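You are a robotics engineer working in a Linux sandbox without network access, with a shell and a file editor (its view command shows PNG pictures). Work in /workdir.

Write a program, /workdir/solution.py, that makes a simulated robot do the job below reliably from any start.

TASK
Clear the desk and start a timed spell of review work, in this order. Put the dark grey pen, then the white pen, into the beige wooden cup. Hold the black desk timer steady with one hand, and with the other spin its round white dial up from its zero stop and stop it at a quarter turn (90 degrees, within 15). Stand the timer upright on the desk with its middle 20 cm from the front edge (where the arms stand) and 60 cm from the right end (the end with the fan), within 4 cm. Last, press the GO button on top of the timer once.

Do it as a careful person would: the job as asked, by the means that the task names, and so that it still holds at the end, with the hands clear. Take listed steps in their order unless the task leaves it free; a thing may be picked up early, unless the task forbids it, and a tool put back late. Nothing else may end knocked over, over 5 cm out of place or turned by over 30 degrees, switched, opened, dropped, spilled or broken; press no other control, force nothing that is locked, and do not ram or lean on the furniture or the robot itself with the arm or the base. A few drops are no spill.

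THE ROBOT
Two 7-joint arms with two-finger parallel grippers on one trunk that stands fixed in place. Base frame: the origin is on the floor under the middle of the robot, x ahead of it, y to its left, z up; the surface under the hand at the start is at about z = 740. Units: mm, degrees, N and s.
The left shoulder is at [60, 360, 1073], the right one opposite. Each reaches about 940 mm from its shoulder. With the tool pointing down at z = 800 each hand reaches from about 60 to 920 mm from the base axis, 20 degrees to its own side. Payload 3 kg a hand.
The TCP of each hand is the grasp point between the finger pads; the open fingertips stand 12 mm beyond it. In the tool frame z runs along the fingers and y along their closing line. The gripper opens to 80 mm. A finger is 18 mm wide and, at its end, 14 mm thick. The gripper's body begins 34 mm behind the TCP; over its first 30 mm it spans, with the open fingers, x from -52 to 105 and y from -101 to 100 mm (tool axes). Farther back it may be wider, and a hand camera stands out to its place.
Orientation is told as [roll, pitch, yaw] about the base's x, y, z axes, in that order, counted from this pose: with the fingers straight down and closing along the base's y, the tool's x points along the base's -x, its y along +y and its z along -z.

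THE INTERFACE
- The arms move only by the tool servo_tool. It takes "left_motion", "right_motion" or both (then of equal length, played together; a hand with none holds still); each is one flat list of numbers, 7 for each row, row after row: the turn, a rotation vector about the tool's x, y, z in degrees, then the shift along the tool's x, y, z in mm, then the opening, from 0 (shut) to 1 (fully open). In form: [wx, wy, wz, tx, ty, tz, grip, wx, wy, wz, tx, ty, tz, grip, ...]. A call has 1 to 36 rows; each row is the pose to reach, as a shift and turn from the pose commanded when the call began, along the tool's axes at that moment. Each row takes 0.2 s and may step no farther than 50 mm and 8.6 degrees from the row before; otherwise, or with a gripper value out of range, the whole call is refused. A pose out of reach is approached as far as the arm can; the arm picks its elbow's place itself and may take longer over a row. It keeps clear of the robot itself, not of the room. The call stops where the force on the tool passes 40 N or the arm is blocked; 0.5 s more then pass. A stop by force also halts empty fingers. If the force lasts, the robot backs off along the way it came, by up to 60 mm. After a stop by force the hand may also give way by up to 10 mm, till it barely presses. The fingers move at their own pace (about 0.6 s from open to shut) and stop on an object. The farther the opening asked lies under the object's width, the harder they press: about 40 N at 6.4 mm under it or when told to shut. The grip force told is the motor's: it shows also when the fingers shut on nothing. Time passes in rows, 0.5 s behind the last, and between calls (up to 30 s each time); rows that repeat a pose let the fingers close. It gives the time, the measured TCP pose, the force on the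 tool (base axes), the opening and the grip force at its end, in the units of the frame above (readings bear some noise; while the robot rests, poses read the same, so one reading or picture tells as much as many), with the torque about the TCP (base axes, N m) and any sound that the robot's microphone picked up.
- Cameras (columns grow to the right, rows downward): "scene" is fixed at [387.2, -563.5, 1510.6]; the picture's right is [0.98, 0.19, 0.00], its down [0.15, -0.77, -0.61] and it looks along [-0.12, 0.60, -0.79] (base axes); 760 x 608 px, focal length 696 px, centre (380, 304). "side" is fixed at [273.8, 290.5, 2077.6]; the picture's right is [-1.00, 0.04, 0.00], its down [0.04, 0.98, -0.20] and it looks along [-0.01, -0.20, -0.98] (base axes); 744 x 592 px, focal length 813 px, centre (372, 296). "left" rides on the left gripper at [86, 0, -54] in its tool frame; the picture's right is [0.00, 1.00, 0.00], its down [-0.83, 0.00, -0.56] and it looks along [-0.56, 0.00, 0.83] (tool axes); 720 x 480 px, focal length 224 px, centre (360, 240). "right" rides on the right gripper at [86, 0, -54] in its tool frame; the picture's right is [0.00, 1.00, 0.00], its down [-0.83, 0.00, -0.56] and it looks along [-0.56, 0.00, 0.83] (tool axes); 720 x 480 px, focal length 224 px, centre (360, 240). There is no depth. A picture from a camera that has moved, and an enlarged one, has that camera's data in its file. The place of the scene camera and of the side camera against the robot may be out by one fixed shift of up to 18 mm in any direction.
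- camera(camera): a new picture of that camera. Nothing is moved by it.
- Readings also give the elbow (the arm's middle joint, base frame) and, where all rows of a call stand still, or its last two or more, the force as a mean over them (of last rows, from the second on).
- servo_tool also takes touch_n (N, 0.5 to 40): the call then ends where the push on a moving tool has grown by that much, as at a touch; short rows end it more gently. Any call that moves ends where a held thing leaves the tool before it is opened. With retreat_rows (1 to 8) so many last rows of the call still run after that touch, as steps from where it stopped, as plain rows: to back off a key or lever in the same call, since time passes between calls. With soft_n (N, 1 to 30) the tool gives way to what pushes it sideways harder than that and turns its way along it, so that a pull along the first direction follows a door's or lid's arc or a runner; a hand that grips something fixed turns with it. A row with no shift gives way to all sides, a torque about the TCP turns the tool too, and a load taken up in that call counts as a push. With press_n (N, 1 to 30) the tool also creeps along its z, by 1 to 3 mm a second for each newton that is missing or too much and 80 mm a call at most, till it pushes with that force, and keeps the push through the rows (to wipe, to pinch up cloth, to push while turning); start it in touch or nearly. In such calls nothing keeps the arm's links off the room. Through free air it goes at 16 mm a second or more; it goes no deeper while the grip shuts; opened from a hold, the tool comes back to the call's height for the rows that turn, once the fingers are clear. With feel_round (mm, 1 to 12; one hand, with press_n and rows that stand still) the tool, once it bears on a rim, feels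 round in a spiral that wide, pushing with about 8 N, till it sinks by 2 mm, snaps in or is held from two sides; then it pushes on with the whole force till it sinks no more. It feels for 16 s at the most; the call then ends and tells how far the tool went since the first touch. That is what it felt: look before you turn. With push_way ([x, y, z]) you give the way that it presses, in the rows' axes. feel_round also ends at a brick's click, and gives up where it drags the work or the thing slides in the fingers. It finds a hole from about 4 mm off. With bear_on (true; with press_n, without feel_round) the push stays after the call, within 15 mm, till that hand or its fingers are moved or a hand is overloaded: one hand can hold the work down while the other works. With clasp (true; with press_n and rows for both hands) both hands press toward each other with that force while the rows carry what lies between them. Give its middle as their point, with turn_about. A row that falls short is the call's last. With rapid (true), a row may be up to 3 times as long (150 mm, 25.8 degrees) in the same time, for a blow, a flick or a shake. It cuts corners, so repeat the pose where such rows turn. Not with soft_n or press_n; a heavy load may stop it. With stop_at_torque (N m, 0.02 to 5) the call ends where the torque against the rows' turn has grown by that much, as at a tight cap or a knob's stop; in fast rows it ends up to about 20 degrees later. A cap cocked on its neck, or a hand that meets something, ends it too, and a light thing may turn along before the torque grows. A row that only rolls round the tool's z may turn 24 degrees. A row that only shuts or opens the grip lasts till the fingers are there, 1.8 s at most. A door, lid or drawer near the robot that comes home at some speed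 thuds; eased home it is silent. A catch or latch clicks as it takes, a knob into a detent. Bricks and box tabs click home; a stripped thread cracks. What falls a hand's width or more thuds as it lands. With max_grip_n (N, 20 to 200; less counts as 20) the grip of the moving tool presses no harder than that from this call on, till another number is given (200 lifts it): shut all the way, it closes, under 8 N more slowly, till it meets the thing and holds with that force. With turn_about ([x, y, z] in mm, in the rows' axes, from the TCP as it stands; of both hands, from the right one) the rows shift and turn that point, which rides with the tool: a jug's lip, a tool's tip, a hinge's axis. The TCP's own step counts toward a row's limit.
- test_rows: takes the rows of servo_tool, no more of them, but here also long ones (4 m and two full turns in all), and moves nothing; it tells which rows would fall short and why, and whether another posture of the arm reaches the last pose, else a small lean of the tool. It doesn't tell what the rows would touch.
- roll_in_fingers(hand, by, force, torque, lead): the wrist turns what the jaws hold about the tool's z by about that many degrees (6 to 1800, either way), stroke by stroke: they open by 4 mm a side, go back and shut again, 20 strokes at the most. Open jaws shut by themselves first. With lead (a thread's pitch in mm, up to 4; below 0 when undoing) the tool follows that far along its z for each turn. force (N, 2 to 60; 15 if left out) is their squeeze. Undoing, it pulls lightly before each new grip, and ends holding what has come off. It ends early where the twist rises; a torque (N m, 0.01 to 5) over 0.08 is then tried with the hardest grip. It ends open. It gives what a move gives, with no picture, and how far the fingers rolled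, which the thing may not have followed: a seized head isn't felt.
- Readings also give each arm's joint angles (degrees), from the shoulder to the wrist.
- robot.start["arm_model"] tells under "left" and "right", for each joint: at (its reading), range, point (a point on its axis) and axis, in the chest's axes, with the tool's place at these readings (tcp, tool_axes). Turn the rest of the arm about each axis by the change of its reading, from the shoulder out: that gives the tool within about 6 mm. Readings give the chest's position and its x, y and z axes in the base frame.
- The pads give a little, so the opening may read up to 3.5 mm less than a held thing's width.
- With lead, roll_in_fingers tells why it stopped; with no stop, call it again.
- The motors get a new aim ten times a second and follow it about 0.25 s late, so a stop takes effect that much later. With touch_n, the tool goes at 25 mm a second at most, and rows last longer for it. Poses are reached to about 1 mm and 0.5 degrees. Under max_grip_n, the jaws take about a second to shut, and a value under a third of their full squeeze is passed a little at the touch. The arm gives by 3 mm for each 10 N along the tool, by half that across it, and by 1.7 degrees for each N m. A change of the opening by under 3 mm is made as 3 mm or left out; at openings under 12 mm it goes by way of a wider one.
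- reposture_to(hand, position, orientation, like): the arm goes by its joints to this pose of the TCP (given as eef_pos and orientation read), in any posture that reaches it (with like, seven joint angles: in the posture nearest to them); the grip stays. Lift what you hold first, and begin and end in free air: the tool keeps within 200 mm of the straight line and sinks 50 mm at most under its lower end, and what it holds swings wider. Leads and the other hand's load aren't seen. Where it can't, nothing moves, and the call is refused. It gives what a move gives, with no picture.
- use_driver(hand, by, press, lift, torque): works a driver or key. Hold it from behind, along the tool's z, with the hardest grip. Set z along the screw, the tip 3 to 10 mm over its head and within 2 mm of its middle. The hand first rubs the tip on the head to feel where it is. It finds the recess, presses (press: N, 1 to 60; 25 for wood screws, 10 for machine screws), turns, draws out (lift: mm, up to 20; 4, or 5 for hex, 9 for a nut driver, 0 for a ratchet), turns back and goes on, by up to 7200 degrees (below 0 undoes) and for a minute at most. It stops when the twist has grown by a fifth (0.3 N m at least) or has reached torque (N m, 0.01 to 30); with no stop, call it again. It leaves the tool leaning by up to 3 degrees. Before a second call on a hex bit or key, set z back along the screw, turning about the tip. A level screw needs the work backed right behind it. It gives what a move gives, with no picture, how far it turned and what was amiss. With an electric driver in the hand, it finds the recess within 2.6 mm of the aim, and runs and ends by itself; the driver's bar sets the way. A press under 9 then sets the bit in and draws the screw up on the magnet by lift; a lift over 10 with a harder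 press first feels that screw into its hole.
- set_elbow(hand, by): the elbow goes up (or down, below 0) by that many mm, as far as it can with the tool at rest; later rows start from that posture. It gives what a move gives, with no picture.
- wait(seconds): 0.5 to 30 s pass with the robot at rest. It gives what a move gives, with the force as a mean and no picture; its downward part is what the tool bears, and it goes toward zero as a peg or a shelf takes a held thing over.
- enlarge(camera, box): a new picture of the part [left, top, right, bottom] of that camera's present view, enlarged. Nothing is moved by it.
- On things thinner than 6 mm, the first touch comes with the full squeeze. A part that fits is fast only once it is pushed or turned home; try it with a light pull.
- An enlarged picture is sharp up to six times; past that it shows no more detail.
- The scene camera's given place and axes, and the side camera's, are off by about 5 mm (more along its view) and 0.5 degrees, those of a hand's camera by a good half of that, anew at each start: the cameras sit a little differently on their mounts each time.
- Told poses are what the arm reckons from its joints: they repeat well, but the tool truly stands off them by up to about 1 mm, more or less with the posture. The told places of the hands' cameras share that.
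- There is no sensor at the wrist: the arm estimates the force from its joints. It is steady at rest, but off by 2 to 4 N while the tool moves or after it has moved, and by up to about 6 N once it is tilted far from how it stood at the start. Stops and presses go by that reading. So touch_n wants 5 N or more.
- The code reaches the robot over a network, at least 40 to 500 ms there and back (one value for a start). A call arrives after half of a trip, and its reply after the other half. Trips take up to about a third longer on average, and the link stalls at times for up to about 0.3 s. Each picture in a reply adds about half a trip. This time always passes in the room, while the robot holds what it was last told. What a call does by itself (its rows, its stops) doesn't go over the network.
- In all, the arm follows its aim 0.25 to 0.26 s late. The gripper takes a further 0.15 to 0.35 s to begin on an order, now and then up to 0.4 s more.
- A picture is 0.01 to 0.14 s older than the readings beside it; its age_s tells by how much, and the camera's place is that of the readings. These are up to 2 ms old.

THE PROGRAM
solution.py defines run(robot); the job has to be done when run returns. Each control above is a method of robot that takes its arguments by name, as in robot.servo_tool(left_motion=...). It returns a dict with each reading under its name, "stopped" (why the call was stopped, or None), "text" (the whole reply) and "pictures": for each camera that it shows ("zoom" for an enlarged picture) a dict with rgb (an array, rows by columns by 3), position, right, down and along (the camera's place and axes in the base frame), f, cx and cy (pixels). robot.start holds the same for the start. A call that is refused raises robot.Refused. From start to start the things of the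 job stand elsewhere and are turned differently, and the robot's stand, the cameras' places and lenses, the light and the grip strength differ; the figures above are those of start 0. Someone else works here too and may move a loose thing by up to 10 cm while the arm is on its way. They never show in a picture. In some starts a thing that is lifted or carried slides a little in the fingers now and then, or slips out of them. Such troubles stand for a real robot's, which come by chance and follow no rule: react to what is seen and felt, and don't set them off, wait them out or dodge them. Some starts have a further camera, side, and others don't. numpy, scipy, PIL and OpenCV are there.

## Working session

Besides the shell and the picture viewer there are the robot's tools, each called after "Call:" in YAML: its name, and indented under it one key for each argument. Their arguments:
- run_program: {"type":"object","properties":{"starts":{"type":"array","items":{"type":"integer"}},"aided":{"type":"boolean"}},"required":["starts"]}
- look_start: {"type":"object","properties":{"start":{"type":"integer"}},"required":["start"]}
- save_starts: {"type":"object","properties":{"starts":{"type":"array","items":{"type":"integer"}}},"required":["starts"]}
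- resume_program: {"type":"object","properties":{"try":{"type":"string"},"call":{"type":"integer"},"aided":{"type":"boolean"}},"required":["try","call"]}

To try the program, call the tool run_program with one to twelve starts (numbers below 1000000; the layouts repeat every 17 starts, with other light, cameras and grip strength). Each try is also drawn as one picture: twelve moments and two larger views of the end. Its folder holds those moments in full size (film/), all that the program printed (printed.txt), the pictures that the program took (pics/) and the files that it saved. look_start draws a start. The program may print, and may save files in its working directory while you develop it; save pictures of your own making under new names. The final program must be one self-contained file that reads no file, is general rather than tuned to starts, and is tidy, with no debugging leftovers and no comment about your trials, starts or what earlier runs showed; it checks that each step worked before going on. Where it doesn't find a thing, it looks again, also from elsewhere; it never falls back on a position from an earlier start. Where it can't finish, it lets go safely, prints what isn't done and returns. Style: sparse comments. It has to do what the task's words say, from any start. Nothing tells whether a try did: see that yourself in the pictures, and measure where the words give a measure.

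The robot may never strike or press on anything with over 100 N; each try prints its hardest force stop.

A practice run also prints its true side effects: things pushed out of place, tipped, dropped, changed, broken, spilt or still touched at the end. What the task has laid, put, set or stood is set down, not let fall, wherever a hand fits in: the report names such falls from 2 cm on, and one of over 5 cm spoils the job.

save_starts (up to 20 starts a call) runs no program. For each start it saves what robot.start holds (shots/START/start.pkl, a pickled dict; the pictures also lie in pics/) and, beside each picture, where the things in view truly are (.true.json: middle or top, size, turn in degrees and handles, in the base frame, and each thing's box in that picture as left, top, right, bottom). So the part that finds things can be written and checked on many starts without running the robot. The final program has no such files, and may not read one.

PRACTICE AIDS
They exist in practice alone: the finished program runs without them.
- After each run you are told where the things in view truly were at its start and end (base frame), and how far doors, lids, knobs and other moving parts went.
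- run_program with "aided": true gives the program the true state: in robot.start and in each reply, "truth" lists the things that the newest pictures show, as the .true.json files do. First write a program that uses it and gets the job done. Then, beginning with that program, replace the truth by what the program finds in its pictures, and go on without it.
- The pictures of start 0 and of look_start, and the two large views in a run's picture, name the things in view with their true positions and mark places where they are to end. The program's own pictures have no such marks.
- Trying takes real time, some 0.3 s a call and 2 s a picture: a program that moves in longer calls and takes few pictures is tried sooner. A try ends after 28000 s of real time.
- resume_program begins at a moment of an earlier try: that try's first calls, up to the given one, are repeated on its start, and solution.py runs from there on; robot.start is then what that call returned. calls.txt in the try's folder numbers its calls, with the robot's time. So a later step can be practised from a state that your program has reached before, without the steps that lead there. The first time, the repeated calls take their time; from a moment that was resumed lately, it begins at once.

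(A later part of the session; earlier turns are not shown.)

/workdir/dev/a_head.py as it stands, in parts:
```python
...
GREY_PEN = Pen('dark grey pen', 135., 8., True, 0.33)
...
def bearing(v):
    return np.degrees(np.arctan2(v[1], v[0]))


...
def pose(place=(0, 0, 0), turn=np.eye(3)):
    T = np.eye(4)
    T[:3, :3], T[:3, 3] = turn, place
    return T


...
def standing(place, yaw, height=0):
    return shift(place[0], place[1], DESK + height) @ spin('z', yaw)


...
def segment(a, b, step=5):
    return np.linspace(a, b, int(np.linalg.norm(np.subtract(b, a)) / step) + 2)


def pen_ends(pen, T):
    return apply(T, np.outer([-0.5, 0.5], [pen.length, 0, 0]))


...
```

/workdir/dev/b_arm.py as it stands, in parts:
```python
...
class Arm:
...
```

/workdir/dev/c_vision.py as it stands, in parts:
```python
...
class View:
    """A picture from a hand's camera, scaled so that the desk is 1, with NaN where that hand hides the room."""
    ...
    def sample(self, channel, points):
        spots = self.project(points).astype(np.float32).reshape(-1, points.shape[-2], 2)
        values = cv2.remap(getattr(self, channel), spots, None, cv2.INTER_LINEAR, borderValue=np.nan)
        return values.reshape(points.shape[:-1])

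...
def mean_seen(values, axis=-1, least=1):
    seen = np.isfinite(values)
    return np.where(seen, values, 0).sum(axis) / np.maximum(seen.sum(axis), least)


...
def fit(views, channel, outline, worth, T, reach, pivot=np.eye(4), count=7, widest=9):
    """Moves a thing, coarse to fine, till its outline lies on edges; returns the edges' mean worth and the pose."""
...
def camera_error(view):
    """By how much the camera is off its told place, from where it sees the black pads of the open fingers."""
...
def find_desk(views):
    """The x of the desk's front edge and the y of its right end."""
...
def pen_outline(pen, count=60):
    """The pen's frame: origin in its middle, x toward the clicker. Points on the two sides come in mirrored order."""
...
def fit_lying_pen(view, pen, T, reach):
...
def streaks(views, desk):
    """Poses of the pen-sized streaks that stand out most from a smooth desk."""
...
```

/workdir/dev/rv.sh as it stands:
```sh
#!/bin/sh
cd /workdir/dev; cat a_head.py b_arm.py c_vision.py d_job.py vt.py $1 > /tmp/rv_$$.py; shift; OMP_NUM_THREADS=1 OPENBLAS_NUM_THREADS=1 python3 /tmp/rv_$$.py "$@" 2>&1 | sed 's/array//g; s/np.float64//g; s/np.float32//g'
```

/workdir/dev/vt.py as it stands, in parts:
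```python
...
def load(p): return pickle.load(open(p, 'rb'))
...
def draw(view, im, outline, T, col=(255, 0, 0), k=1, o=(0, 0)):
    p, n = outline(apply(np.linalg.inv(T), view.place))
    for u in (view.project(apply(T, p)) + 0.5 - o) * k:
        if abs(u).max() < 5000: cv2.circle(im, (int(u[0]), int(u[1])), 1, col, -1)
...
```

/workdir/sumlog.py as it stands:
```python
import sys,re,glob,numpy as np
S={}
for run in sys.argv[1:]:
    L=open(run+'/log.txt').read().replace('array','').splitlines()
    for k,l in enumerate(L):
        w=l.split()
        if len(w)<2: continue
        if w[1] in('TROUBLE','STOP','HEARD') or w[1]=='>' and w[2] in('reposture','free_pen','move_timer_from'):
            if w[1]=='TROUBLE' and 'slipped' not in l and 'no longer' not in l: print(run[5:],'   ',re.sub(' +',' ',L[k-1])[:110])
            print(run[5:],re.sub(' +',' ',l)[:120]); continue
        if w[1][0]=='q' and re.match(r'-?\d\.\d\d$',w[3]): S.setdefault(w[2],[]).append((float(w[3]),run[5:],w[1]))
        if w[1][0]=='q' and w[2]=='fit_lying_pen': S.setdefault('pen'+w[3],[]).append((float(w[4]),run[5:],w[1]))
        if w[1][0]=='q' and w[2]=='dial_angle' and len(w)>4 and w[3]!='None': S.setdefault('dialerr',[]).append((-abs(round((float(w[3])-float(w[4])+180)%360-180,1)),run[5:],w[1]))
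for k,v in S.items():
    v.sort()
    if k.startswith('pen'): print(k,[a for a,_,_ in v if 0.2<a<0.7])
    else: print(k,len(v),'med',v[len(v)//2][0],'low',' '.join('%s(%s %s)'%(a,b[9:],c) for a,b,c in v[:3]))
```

View /workdir/v/p200.png

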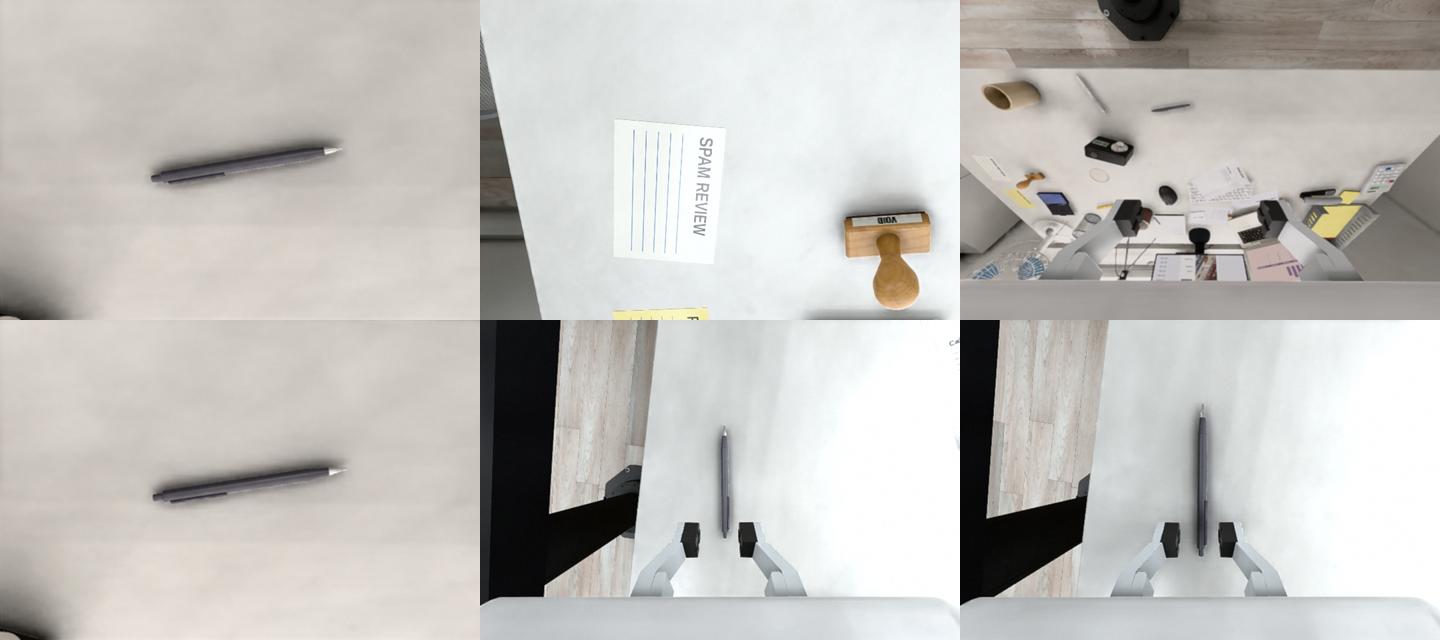

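Call:
run_program:
  starts: [200,204,207]
  aided: true

```text
start 200: the program ran to its end; ended at 301 s after 168 calls; force stops 0; side effects: none; picture: runs/032_start200/film.png
truly, at the start (base frame, mm): pen middle [536.0, 389.0, 744.0], turned -74.0 degrees; wooden pen cup middle [400.0, -156.0, 782.0], turned 7.0 degrees; pen middle [405.0, 27.0, 745.0], turned 22.0 degrees; desk timer middle [576.0, 47.0, 782.0], turned -109.0 degrees; timer dial middle [559.0, 82.0, 784.0], turned to 0.0 degrees (shut 0.0, open 300.0); desk front strip top [470.0, 300.0, 740.0], turned -90.0 degrees; timer start button middle [566.0, 19.0, 823.0], slid to -0.0 (shut 0.0, open 2.0); rubber stamp middle [720.0, -330.0, 779.0], turned -85.0 degrees; booklet middle [743.0, 432.0, 747.0], its own corners [[739.0, 306.0, 743.0], [746.0, 310.0, 745.0], [634.0, 488.0, 740.0], [628.0, 484.0, 740.0]], 52% lying open; note sheet middle [752.0, 419.0, 749.0], its own corners [[735.0, 311.0, 743.0], [853.0, 376.0, 752.0], [769.0, 526.0, 752.0], [652.0, 461.0, 741.0]], 100% lying open; right arrow key middle [774.0, 310.0, 746.0], slid to -0.0 (shut 0.0, open 1.0); up arrow key middle [791.0, 333.0, 747.0], slid to -0.0 (shut 0.0, open 1.0); letter z key middle [774.0, 522.0, 747.0], slid to -0.0 (shut 0.0, open 1.0); control key middle [752.0, 560.0, 746.0], slid to -0.0 (shut 0.0, open 1.0); letter d key middle [796.0, 495.0, 748.0], slid to -0.0 (shut 0.0, open 1.0); right shift key middle [793.0, 311.0, 747.0], slid to -0.0 (shut 0.0, open 1.0)
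truly, at the end (base frame, mm): pen middle [392.0, -163.0, 805.0], turned -173.0 degrees; wooden pen cup middle [400.0, -156.0, 782.0], turned 7.0 degrees; pen middle [394.0, -153.0, 799.0], turned -173.0 degrees; desk timer middle [538.0, 2.0, 782.0], turned 40.0 degrees; timer dial middle [535.0, -38.0, 784.0], turned to 89.6 degrees (shut 0.0, open 300.0); desk front strip top [470.0, 300.0, 740.0], turned -90.0 degrees; timer start button middle [561.0, 21.0, 823.0], slid to -0.0 (shut 0.0, open 2.0)
truly, parts that move: timer dial turns from 0 (shut) to 300 (open) degrees: 0 at the start, 0 to 89.6 on the way, 89.6 at the end; timer start button slides from 0 (shut) to 2 (open) mm: -0 at the start, -0 to 1.3 on the way, -0 at the end; right arrow key slides from 0 (shut) to 1 (open) mm: -0 at the start, -0 to -0 on the way, -0 at the end; up arrow key slides from 0 (shut) to 1 (open) mm: -0 at the start, -0 to -0 on the way, -0 at the end; letter z key slides from 0 (shut) to 1 (open) mm: -0 at the start, -0 to -0 on the way, -0 at the end; control key slides from 0 (shut) to 1 (open) mm: -0 at the start, -0 to -0 on the way, -0 at the end; letter d key slides from 0 (shut) to 1 (open) mm: -0 at the start, -0 to -0 on the way, -0 at the end; right shift key slides from 0 (shut) to 1 (open) mm: -0 at the start, -0 to -0 on the way, -0 at the end
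Setback: it slipped out of the fingers.
Setback: the white pen is not where it was.
Done.

start 204: the program ran to its end; ended at 347 s after 193 calls; force stops 0; side effects: none; picture: runs/032_start204/film.png
truly, at the start (base frame, mm): pen middle [450.0, 327.0, 744.0], turned 147.0 degrees; wooden pen cup middle [432.0, -277.0, 782.0], turned 150.0 degrees; pen middle [446.0, -96.0, 745.0], turned 91.0 degrees; desk timer middle [316.0, 10.0, 782.0], turned 78.0 degrees; timer dial middle [338.0, -23.0, 784.0], turned to 0.0 degrees (shut 0.0, open 300.0); desk front strip top [420.0, 250.0, 740.0], turned -90.0 degrees; timer start button middle [322.0, 39.0, 823.0], slid to -0.0 (shut 0.0, open 2.0); right arrow key middle [724.0, 260.0, 746.0], slid to -0.0 (shut 0.0, open 1.0); right shift key middle [743.0, 261.0, 747.0], slid to -0.0 (shut 0.0, open 1.0); up arrow key middle [741.0, 283.0, 747.0], slid to -0.0 (shut 0.0, open 1.0); note sheet middle [702.0, 369.0, 749.0], its own corners [[685.0, 261.0, 743.0], [803.0, 326.0, 752.0], [719.0, 477.0, 752.0], [602.0, 411.0, 741.0]], 100% lying open; enter key middle [762.0, 268.0, 748.0], slid to -0.0 (shut 0.0, open 1.0); rubber stamp middle [670.0, -380.0, 779.0], turned -85.0 degrees; quote key middle [759.0, 294.0, 748.0], slid to -0.0 (shut 0.0, open 1.0); booklet middle [693.0, 382.0, 747.0], its own corners [[689.0, 256.0, 743.0], [696.0, 260.0, 745.0], [584.0, 438.0, 740.0], [578.0, 434.0, 740.0]], 52% lying open; computer mouse middle [775.0, 156.0, 758.0], turned -77.0 degrees
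truly, at the end (base frame, mm): pen middle [423.0, -280.0, 804.0], turned -154.0 degrees; wooden pen cup middle [432.0, -277.0, 782.0], turned 150.0 degrees; pen middle [426.0, -291.0, 804.0], turned 14.0 degrees; desk timer middle [492.0, -51.0, 782.0], turned 40.0 degrees; timer dial middle [488.0, -90.0, 784.0], turned to 88.8 degrees (shut 0.0, open 300.0); desk front strip top [420.0, 250.0, 740.0], turned -90.0 degrees; timer start button middle [515.0, -32.0, 823.0], slid to -0.0 (shut 0.0, open 2.0)
truly, parts that move: timer dial turns from 0 (shut) to 300 (open) degrees: 0 at the start, 0 to 88.8 on the way, 88.8 at the end; timer start button slides from 0 (shut) to 2 (open) mm: -0 at the start, -0 to 1.3 on the way, -0 at the end; right arrow key slides from 0 (shut) to 1 (open) mm: -0 at the start, -0 to -0 on the way, -0 at the end; right shift key slides from 0 (shut) to 1 (open) mm: -0 at the start, -0 to -0 on the way, -0 at the end; up arrow key slides from 0 (shut) to 1 (open) mm: -0 at the start, -0 to -0 on the way, -0 at the end; enter key slides from 0 (shut) to 1 (open) mm: -0 at the start, -0 to -0 on the way, -0 at the end; quote key slides from 0 (shut) to 1 (open) mm: -0 at the start, -0 to -0 on the way, -0 at the end; left mouse button slides from 0 (shut) to 1 (open) mm: -0 at the start, -0 to -0 on the way, -0 at the end
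Setback: it slipped out of the fingers.
Setback: the left arm did not get through: stopped in row 11 (left hand): the force on the tool changed by as much as was asked; the commanded pose now lies on the row's line, as far along as the tool got.
Setback: it slipped out of the fingers.
Done.

start 207: the program ran to its end; ended at 266 s after 144 calls; force stops 0; side effects: none; picture: runs/032_start207/film.png
truly, at the start (base frame, mm): pen middle [364.0, 432.0, 744.0], turned 96.0 degrees; wooden pen cup middle [517.0, -235.0, 782.0], turned -148.0 degrees; pen middle [333.0, -154.0, 745.0], turned -123.0 degrees; desk timer middle [476.0, 54.0, 782.0], turned 67.0 degrees; timer dial middle [491.0, 17.0, 784.0], turned to 0.0 degrees (shut 0.0, open 300.0); desk front strip top [420.0, 250.0, 740.0], turned -90.0 degrees; timer start button middle [488.0, 82.0, 823.0], slid to -0.0 (shut 0.0, open 2.0); right arrow key middle [724.0, 260.0, 746.0], slid to -0.0 (shut 0.0, open 1.0); right shift key middle [743.0, 261.0, 747.0], slid to -0.0 (shut 0.0, open 1.0); up arrow key middle [741.0, 283.0, 747.0], slid to -0.0 (shut 0.0, open 1.0)
truly, at the end (base frame, mm): pen middle [510.0, -249.0, 810.0], turned 66.0 degrees; wooden pen cup middle [517.0, -235.0, 782.0], turned -148.0 degrees; pen middle [502.0, -241.0, 805.0], turned 73.0 degrees; desk timer middle [492.0, -49.0, 782.0], turned 39.0 degrees; timer dial middle [488.0, -88.0, 784.0], turned to 88.9 degrees (shut 0.0, open 300.0); desk front strip top [420.0, 250.0, 740.0], turned -90.0 degrees; timer start button middle [515.0, -30.0, 823.0], slid to -0.0 (shut 0.0, open 2.0); rubber stamp middle [670.0, -380.0, 779.0], turned -85.0 degrees
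truly, parts that move: timer dial turns from 0 (shut) to 300 (open) degrees: 0 at the start, 0 to 88.9 on the way, 88.9 at the end; timer start button slides from 0 (shut) to 2 (open) mm: -0 at the start, -0 to 1.3 on the way, -0 at the end; right arrow key slides from 0 (shut) to 1 (open) mm: -0 at the start, -0 to -0 on the way, -0 at the end; right shift key slides from 0 (shut) to 1 (open) mm: -0 at the start, -0 to -0 on the way, -0 at the end; up arrow key slides from 0 (shut) to 1 (open) mm: -0 at the start, -0 to -0 on the way, -0 at the end; control key slides from 0 (shut) to 1 (open) mm: -0 at the start, -0 to -0 on the way, -0 at the end; left shift key slides from 0 (shut) to 1 (open) mm: -0 at the start, -0 to -0 on the way, -0 at the end; letter z key slides from 0 (shut) to 1 (open) mm: -0 at the start, -0 to -0 on the way, -0 at the end
Setback: the dark grey pen is not where it was.
Done.
```

```bash
cd /workdir; cat runs/031_start200/pics/055_zoom.json | head -c 900; echo; cat >> dev/vt.py <<'EOF'
import json
from PIL import Image
def rawpic(run, name):
    f = glob.glob(f'/workdir/runs/{run}/pics/{name}*.png')[0]; j = json.load(open(f[:-3] + 'json')); j['rgb'] = np.array(Image.open(f).convert('RGB')); return j
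EOF
python3 sumlog.py runs/032_* | cut -c1-220; grep -h 'fit_lying_pen 135' runs/032_start200/log.txt | cut -c1-100; grep -B6 'TROUBLE.*not get' runs/032_start204/log.txt | cut -c1-220
```

```text
{"position": [316.1, 351.5, 1214.6], "right": [-0.0003, 1.0, -0.0023], "down": [0.8283, 0.0015, 0.5602], "along": [0.5602, -0.0018, -0.8283], "f": 1003.1, "cx": 552.9, "cy": 596.6, "age_s": 0.043}
032_start200 25.9 STOP servo_tool stopped in row 5 (left hand): the held thing left the tool; the comman None [([526.7, 428.9, 827.5]
032_start200 27.6 TROUBLE take_pen it slipped out of the fingers [([526.7, 428.9, 827.5]), ([ 339.6, -720.6, 1139.9])] [0.0, 79.9] [(
032_start200 29.1 TROUBLE lay_pen_down the pen is no longer in the fingers [([526.6, 429.1, 827.3]), ([ 339.8, -720.4, 1140. ])] [0.0
032_start200     116.5 q30 fit_lying_pen 122.0 0.04 [398.4 28.1] 19 
032_start200 116.5 TROUBLE take_pen the white pen is not where it was [([374.5, 16.8, 780.3]), ([ 340.8, -720. , 1140.4])] [27.7, 79.
032_start200 288.2 HEARD click 10
032_start204 27.1 STOP servo_tool stopped in row 9 (left hand): the held thing left the tool; the comman None [([532.4, 105. , 881.3]
032_start204 29.9 TROUBLE insert_pen it slipped out of the fingers [([532.4, 105. , 881.3]), ([ 339.7, -720.3, 1139.3])] [0.0, 79.9] 
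032_start204 31.4 TROUBLE lay_pen_down the pen is no longer in the fingers [([532.5, 105.1, 881.4]), ([ 339.7, -720.2, 1139.4])] [0.0
032_start204     197.7 SHORT take_timer left stopped in row 11 (left hand): the force on the touch 5 mm 5 left 4.4 [ 1.2 2.4 -0
032_start204 197.7 TROUBLE take_timer the left arm did not get through: stopped in row 11 (left hand): the force on the tool changed 
032_start204 231.2 STOP servo_tool stopped in row 15 (left hand): the held thing left the tool; the comma None [([498.9, -30.3, 837.2
032_start204 236.0 TROUBLE carry it slipped out of the fingers [([498.9, -30.3, 837.2]), ([ 340.6, -720.3, 1140.1])] [39.3, 79.9] [([
032_start204 334.3 HEARD click 10
032_start207     15.8 q6 fit_lying_pen 135.0 0.35 [370.1 413.1] -84 [-37.2 0.7 0. -0.5]
032_start207 15.8 TROUBLE take_pen the dark grey pen is not where it was [([355.3, 478.6, 825.1]), ([ 341.5, -720.3, 1137.7])] [27.8,
032_start207 158.0 > reposture left 
032_start207 252.6 HEARD click 10
find_timer 21 med 0.68 low 0.65(200 q10) 0.65(200 q26) 0.66(200 q2)
find_cup 21 med 0.54 low 0.52(200 q26) 0.52(204 q40) 0.53(200 q61)
pen135.0 [0.23, 0.35, 0.44, 0.47, 0.52, 0.53, 0.54, 0.54, 0.55, 0.59, 0.61, 0.62, 0.65]
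pen122.0 [0.22, 0.26, 0.28, 0.29, 0.29, 0.3, 0.3, 0.34, 0.35, 0.36, 0.36, 0.36, 0.37, 0.38, 0.4, 0.56, 0.56, 0.56]
fit_held_pen 25 med 0.56 low 0.32(207 q31) 0.37(207 q32) 0.45(200 q40)
fit_cup 24 med 0.45 low 0.23(200 q42) 0.33(207 q34) 0.34(200 q23)
fit_pen_in_cup 6 med 0.47 low 0.33(204 q38) 0.34(200 q24) 0.4(207 q23)
fit_held_timer 21 med 0.78 low 0.66(207 q43) 0.67(207 q47) 0.68(207 q44)
fit_dial 24 med 0.83 low 0.59(204 q63) 0.61(204 q60) 0.63(200 q57)
dialerr 9 med -2.1 low -2.4(200 q63) -2.3(204 q63) -2.2(204 q69)
4.5 q3 fit_lying_pen 135.0 0.61 [535.3 389.2] -75 [-0.4 -0.6  0.  -0.6]
4.5 q4 fit_lying_pen 135.0 0.00 [ 667.  -460.9] 174 
4.5 q5 fit_lying_pen 135.0 0.23 [401.6  32.2] -159 
16.4 q6 fit_lying_pen 135.0 0.65 [539.3 387.7] -75 [ 2.1  2.8  0.  -0.5]
18.1 q7 fit_lying_pen 135.0 0.55 [539.4 387.5] -75 [ 2.4  2.8  0.  -0.5]
39.1 q11 fit_lying_pen 135.0 0.54 [537.2 388. ] -76 [-1.2 -0.5  0.   0.1]
39.1 q12 fit_lying_pen 135.0 0.00 [ 696.  -463.6] 175 
39.1 q13 fit_lying_pen 135.0 0.00 [400.1  30.1] 22 
50.3 q14 fit_lying_pen 135.0 0.54 [537.4 389.5] -76 [-2.5  0.1  0.   0.2]
52.0 q15 fit_lying_pen 135.0 0.53 [537.9 389.3] -76 [-2.3  0.4  0.   0.2]
172.9 > tend_timer
183.8 q40 find_timer 0.67 [315.6  10.3 740. ] -102 up 1.0 [  -0.    -0.  -179.9    0.2    0.5   -0.3]
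183.8 q40 find_cup 0.52 [ 432.7 -277. ] [0.7 0. ]
183.8 q40 find_clutter 258
183.8 > take_timer left  
197.7 SHORT take_timer left stopped in row 11 (left hand): the force on the  touch 5 mm 5 left 4.4 [ 1.2  2.4 -0.9] [ 55.  22.   5. 133. -22.  43. -24.]
197.7 TROUBLE take_timer the left arm did not get through: stopped in row 11 (left hand): the force on the tool changed by as much as was asked; the commanded pose now lies on the row's line, as far along as the tool got
```

Call:
save_starts:
  starts: [200]

```text
shots/200: start.pkl, pics/000_scene.true.json, pics/000_right.true.json, pics/000_left.true.json, pics/000_side.true.json
```

```bash
cd /workdir; cat >> dev/vt.py <<'EOF'
class Raw:
    def __init__(self, run, start):
        self.run = run; st = load(f'/workdir/shots/{start}/start.pkl'); self.mount = {}; self.cal = {}
        for side in ('left', 'right'):
            arm = Arm(types.SimpleNamespace(start=st), side, st); p = st['pictures'][side]
            self.mount[side] = np.linalg.inv(pose(p['position'], np.column_stack([p['right'], p['down'], p['along']]))) @ arm.tool
            p = rawpic(run, '00[1-9]_' + side); white = np.median(p['rgb'][130:250, 250:470], axis=(0, 1))
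            self.cal[side] = white, np.zeros(3); self.cal[side] = white, camera_error(self.view(p, side, 80))
    def view(self, p, side, gap):
        if isinstance(p, str): p = rawpic(self.run, p)
        p = {k: np.array(v) if isinstance(v, list) else v for k, v in p.items()}
        tool = pose(p['position'], np.column_stack([p['right'], p['down'], p['along']])) @ self.mount[side]
        return View(p, types.SimpleNamespace(tool=tool, gap=gap, white=self.cal[side][0], camera_error=self.cal[side][1]))
EOF
cat > dev/v38.py <<'EOF'
r=Raw('031_start200',200); print(r.cal)
ims=[]
for names,z in ((('053','054'),'055'),(('078','079'),'080'),(('106','107'),'108'),(('130','131'),'132'),(('153','154'),'155')):
    views=[r.view(n,s,80) for n,s in zip(names,('left','right'))]
    desk=find_desk(views); T=streaks(views,desk)[0]; v=r.view(z,'left',80)
    s,P=fit_lying_pen(v,GREY_PEN,T,[0,0,9,30,14,0])
    s0,P0=max((fit([v],'tone',pen_outline(GREY_PEN),lambda st:np.tanh(-2*st),standing(T[:3,3],bearing(T[:3,0])+t,4),[0,0,9,30,14,0],count=15,widest=2) for t in (0,180)),key=first)
    print(z,T[:2,3],round(bearing(T[:3,0])),'%.2f'%s,P[:2,3],round(bearing(P[:3,0])),'%.2f'%mean_seen(v.sample('light',segment(*pen_ends(GREY_PEN,P)))),'%.2f'%s0,P0[:2,3])
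    if z in('055','080'):
        im=rawpic(r.run,z)['rgb']; draw(v,im,pen_outline(GREY_PEN),P); ims.append(cv2.resize(im[180:320,200:540],None,fx=2,fy=2))
    if z=='080':
        for n,reach in (('090',[0,0,7,18,10,0]),('093',[0,0,4,10,4,0])):
            v=r.view(n,'right',28); s,P=fit_lying_pen(v,GREY_PEN,P,reach); print(n,'%.2f'%s,P[:2,3],round(bearing(P[:3,0])),v.tool[:3,3])
            im=rawpic(r.run,n)['rgb']; draw(v,im,pen_outline(GREY_PEN),P); ims.append(cv2.resize(np.rot90(im[70:410,290:430]).copy(),None,fx=2,fy=2))
Image.fromarray(np.vstack([np.hstack(ims[:2]),np.hstack(ims[2:])])).save('/workdir/v/p200b.png')
EOF
sh dev/rv.sh v38.py
```

```text
{'left': (([204., 198., 192.]), ([ 0.4, -2.2, -1.9])), 'right': (([248., 253., 252.]), ([ 4.4,  0.4, -5.4]))}
055 [437.  258.5] 102 0.32 [434.7 265.4] 99 0.49 0.29 [435.8 258.7]
080 [438.5 258.5] 102 0.35 [435.4 264.9] 99 0.49 0.33 [436.4 259. ]
090 0.52 [441.7 260.8] -80 [440.4 229.8 825.8]
093 0.61 [441.5 261.4] -81 [445.9 224.9 779.7]
108 [438.  258.5] 96 0.33 [434.5 263.4] 98 0.50 0.30 [433.9 267.7]
132 [436.  263.5] 96 0.55 [439.6 262.6] -82 0.49 0.49 [439.4 262.7]
155 [436.  258.5] 96 0.34 [433.9 266. ] 98 0.53 0.33 [434.6 261.4]
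```

View /workdir/v/p200b.png

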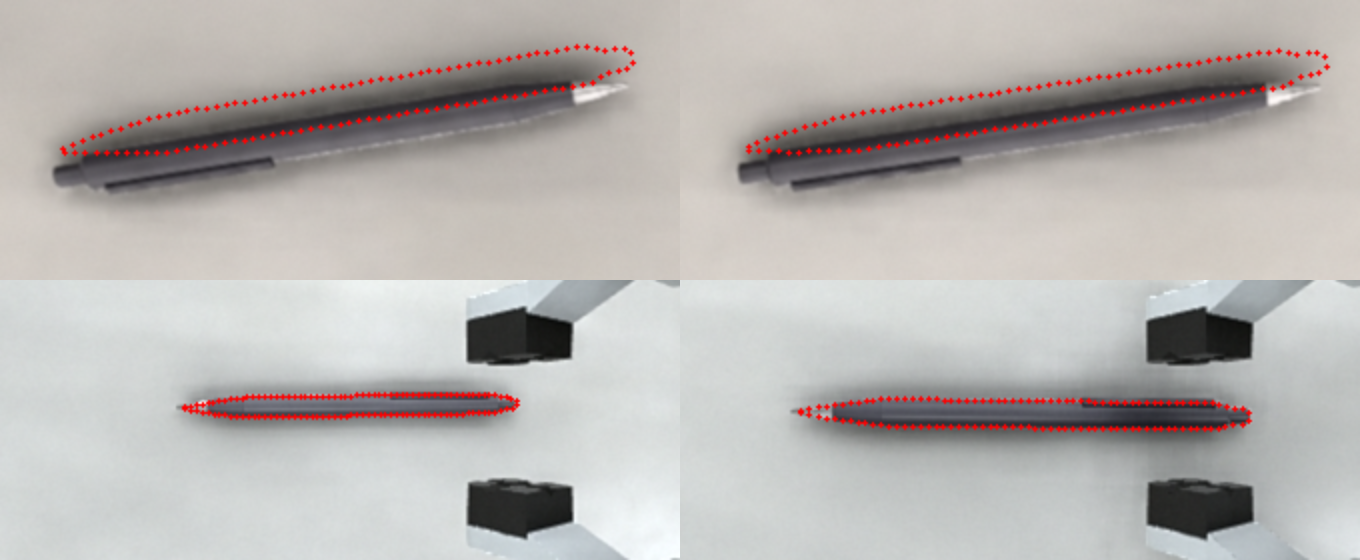

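```bash
cd /workdir; cat > solution.py <<'EOF'
def run(robot):
    s = robot.start
    print({k: s[k] for k in ('clock', 'stopped', 'right_eef_pos', 'right_force', 'right_finger_gap', 'right_finger_force', 'left_eef_pos', 'left_force', 'left_finger_gap')})
EOF
sed -n 1,60p runs/031_start207/calls.txt | awk '{printf "%s:%s:%s ", $1,$2,substr($4,1,3)}'
```

```text
1:2.0:ser 2:3.9:ser 3:4.0:cam 4:4.2:cam 5:6.9:enl 6:7.5:enl 7:11.0:ser 8:14.7:ser 9:14.8:cam 10:16.5:ser 11:16.6:cam 12:18.6:ser 13:21.7:ser 14:22.5:ser 15:23.9:ser 16:24.1:cam 17:26.3:ser 18:26.4:cam 19:33.3:ser 20:35.9:ser 21:36.0:cam 22:39.8:ser 23:39.9:cam 24:42.8:ser 25:42.9:cam 26:46.0:ser 27:46.1:cam 28:47.4:ser 29:49.2:ser 30:50.9:ser 31:57.0:ser 32:61.4:ser 33:61.5:enl 34:65.1:ser 35:68.3:ser 36:68.4:cam 37:68.6:cam 38:71.4:enl 39:71.9:enl 40:75.9:ser 41:79.7:ser 42:79.8:cam 43:81.5:ser 44:81.6:cam 45:83.9:ser 46:87.4:ser 47:88.3:ser 48:89.5:ser 49:89.6:cam 50:91.8:ser 51:91.9:cam 52:97.4:ser 53:98.4:ser 54:98.5:cam 55:102.3:ser 56:102.5:cam 57:105.4:ser 58:105.5:cam 59:108.6:ser 60:108.7:cam 
```

Call:
resume_program:
  try: "runs/031_start200"
  call: 79

```text
start 200: the program ran to its end; ended at 121 s after 0 calls; force stops 1, the hardest at 40 N; side effects: none; picture: runs/034_start200/film.png
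truly, at the start (base frame, mm): pen middle [536.0, 389.0, 744.0], turned -74.0 degrees; wooden pen cup middle [400.0, -156.0, 782.0], turned 7.0 degrees; pen middle [405.0, 27.0, 745.0], turned 22.0 degrees; desk timer middle [576.0, 47.0, 782.0], turned -109.0 degrees; timer dial middle [559.0, 82.0, 784.0], turned to 0.0 degrees (shut 0.0, open 300.0); desk front strip top [470.0, 300.0, 740.0], turned -90.0 degrees; timer start button middle [566.0, 19.0, 823.0], slid to -0.0 (shut 0.0, open 2.0); rubber stamp middle [720.0, -330.0, 779.0], turned -85.0 degrees; booklet middle [743.0, 432.0, 747.0], its own corners [[739.0, 306.0, 743.0], [746.0, 310.0, 745.0], [634.0, 488.0, 740.0], [628.0, 484.0, 740.0]], 52% lying open; note sheet middle [752.0, 419.0, 749.0], its own corners [[735.0, 311.0, 743.0], [853.0, 376.0, 752.0], [769.0, 526.0, 752.0], [652.0, 461.0, 741.0]], 100% lying open; right arrow key middle [774.0, 310.0, 746.0], slid to -0.0 (shut 0.0, open 1.0); up arrow key middle [791.0, 333.0, 747.0], slid to -0.0 (shut 0.0, open 1.0); letter z key middle [774.0, 522.0, 747.0], slid to -0.0 (shut 0.0, open 1.0); control key middle [752.0, 560.0, 746.0], slid to -0.0 (shut 0.0, open 1.0); letter d key middle [796.0, 495.0, 748.0], slid to -0.0 (shut 0.0, open 1.0); right shift key middle [793.0, 311.0, 747.0], slid to -0.0 (shut 0.0, open 1.0)
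truly, at the end (base frame, mm): pen middle [442.0, 263.0, 744.0], turned -81.0 degrees; wooden pen cup middle [400.0, -156.0, 782.0], turned 7.0 degrees; pen middle [405.0, 27.0, 745.0], turned 22.0 degrees; desk timer middle [576.0, 47.0, 782.0], turned -109.0 degrees; timer dial middle [559.0, 82.0, 784.0], turned to 0.0 degrees (shut 0.0, open 300.0); desk front strip top [470.0, 300.0, 740.0], turned -90.0 degrees; timer start button middle [566.0, 19.0, 823.0], slid to -0.0 (shut 0.0, open 2.0); right arrow key middle [774.0, 310.0, 746.0], slid to -0.0 (shut 0.0, open 1.0); right shift key middle [793.0, 311.0, 747.0], slid to -0.0 (shut 0.0, open 1.0); up arrow key middle [791.0, 333.0, 747.0], slid to -0.0 (shut 0.0, open 1.0); note sheet middle [752.0, 419.0, 749.0], its own corners [[735.0, 311.0, 743.0], [853.0, 376.0, 752.0], [769.0, 526.0, 752.0], [652.0, 461.0, 741.0]], 100% lying open; booklet middle [743.0, 432.0, 747.0], its own corners [[739.0, 306.0, 743.0], [746.0, 310.0, 745.0], [634.0, 488.0, 740.0], [628.0, 484.0, 740.0]], 52% lying open; mouse back button middle [816.0, 229.0, 767.0], slid to -0.0 (shut 0.0, open 1.0); enter key middle [812.0, 318.0, 748.0], slid to -0.0 (shut 0.0, open 1.0); quote key middle [809.0, 344.0, 748.0], slid to -0.0 (shut 0.0, open 1.0); computer mouse middle [825.0, 206.0, 758.0], turned -77.0 degrees
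truly, parts that move: timer dial turns from 0 (shut) to 300 (open) degrees: 0 at the start, 0 to 0 on the way, 0 at the end; timer start button slides from 0 (shut) to 2 (open) mm: -0 at the start, -0 to -0 on the way, -0 at the end; right arrow key slides from 0 (shut) to 1 (open) mm: -0 at the start, -0 to -0 on the way, -0 at the end; up arrow key slides from 0 (shut) to 1 (open) mm: -0 at the start, -0 to -0 on the way, -0 at the end; letter z key slides from 0 (shut) to 1 (open) mm: -0 at the start, -0 to -0 on the way, -0 at the end; control key slides from 0 (shut) to 1 (open) mm: -0 at the start, -0 to -0 on the way, -0 at the end; letter d key slides from 0 (shut) to 1 (open) mm: -0 at the start, -0 to -0 on the way, -0 at the end; right shift key slides from 0 (shut) to 1 (open) mm: -0 at the start, -0 to -0 on the way, -0 at the end
{'clock': 121.3, 'stopped': 'stopped in row 1 (right hand): the force on the tool passed its limit at 40 N (the readings are from after the stop); the commanded pose is now the measured one', 'right_eef_pos': [447.4, 225.9, 754.9], 'right_force': [0.1, 0.4, -0.7], 'right_finger_gap': 10.6, 'right_finger_force': 2.2, 'left_eef_pos': [339.0, 720.0, 1141.0], 'left_force': [1.6, 0.9, -0.1], 'left_finger_gap': 79.9}
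```

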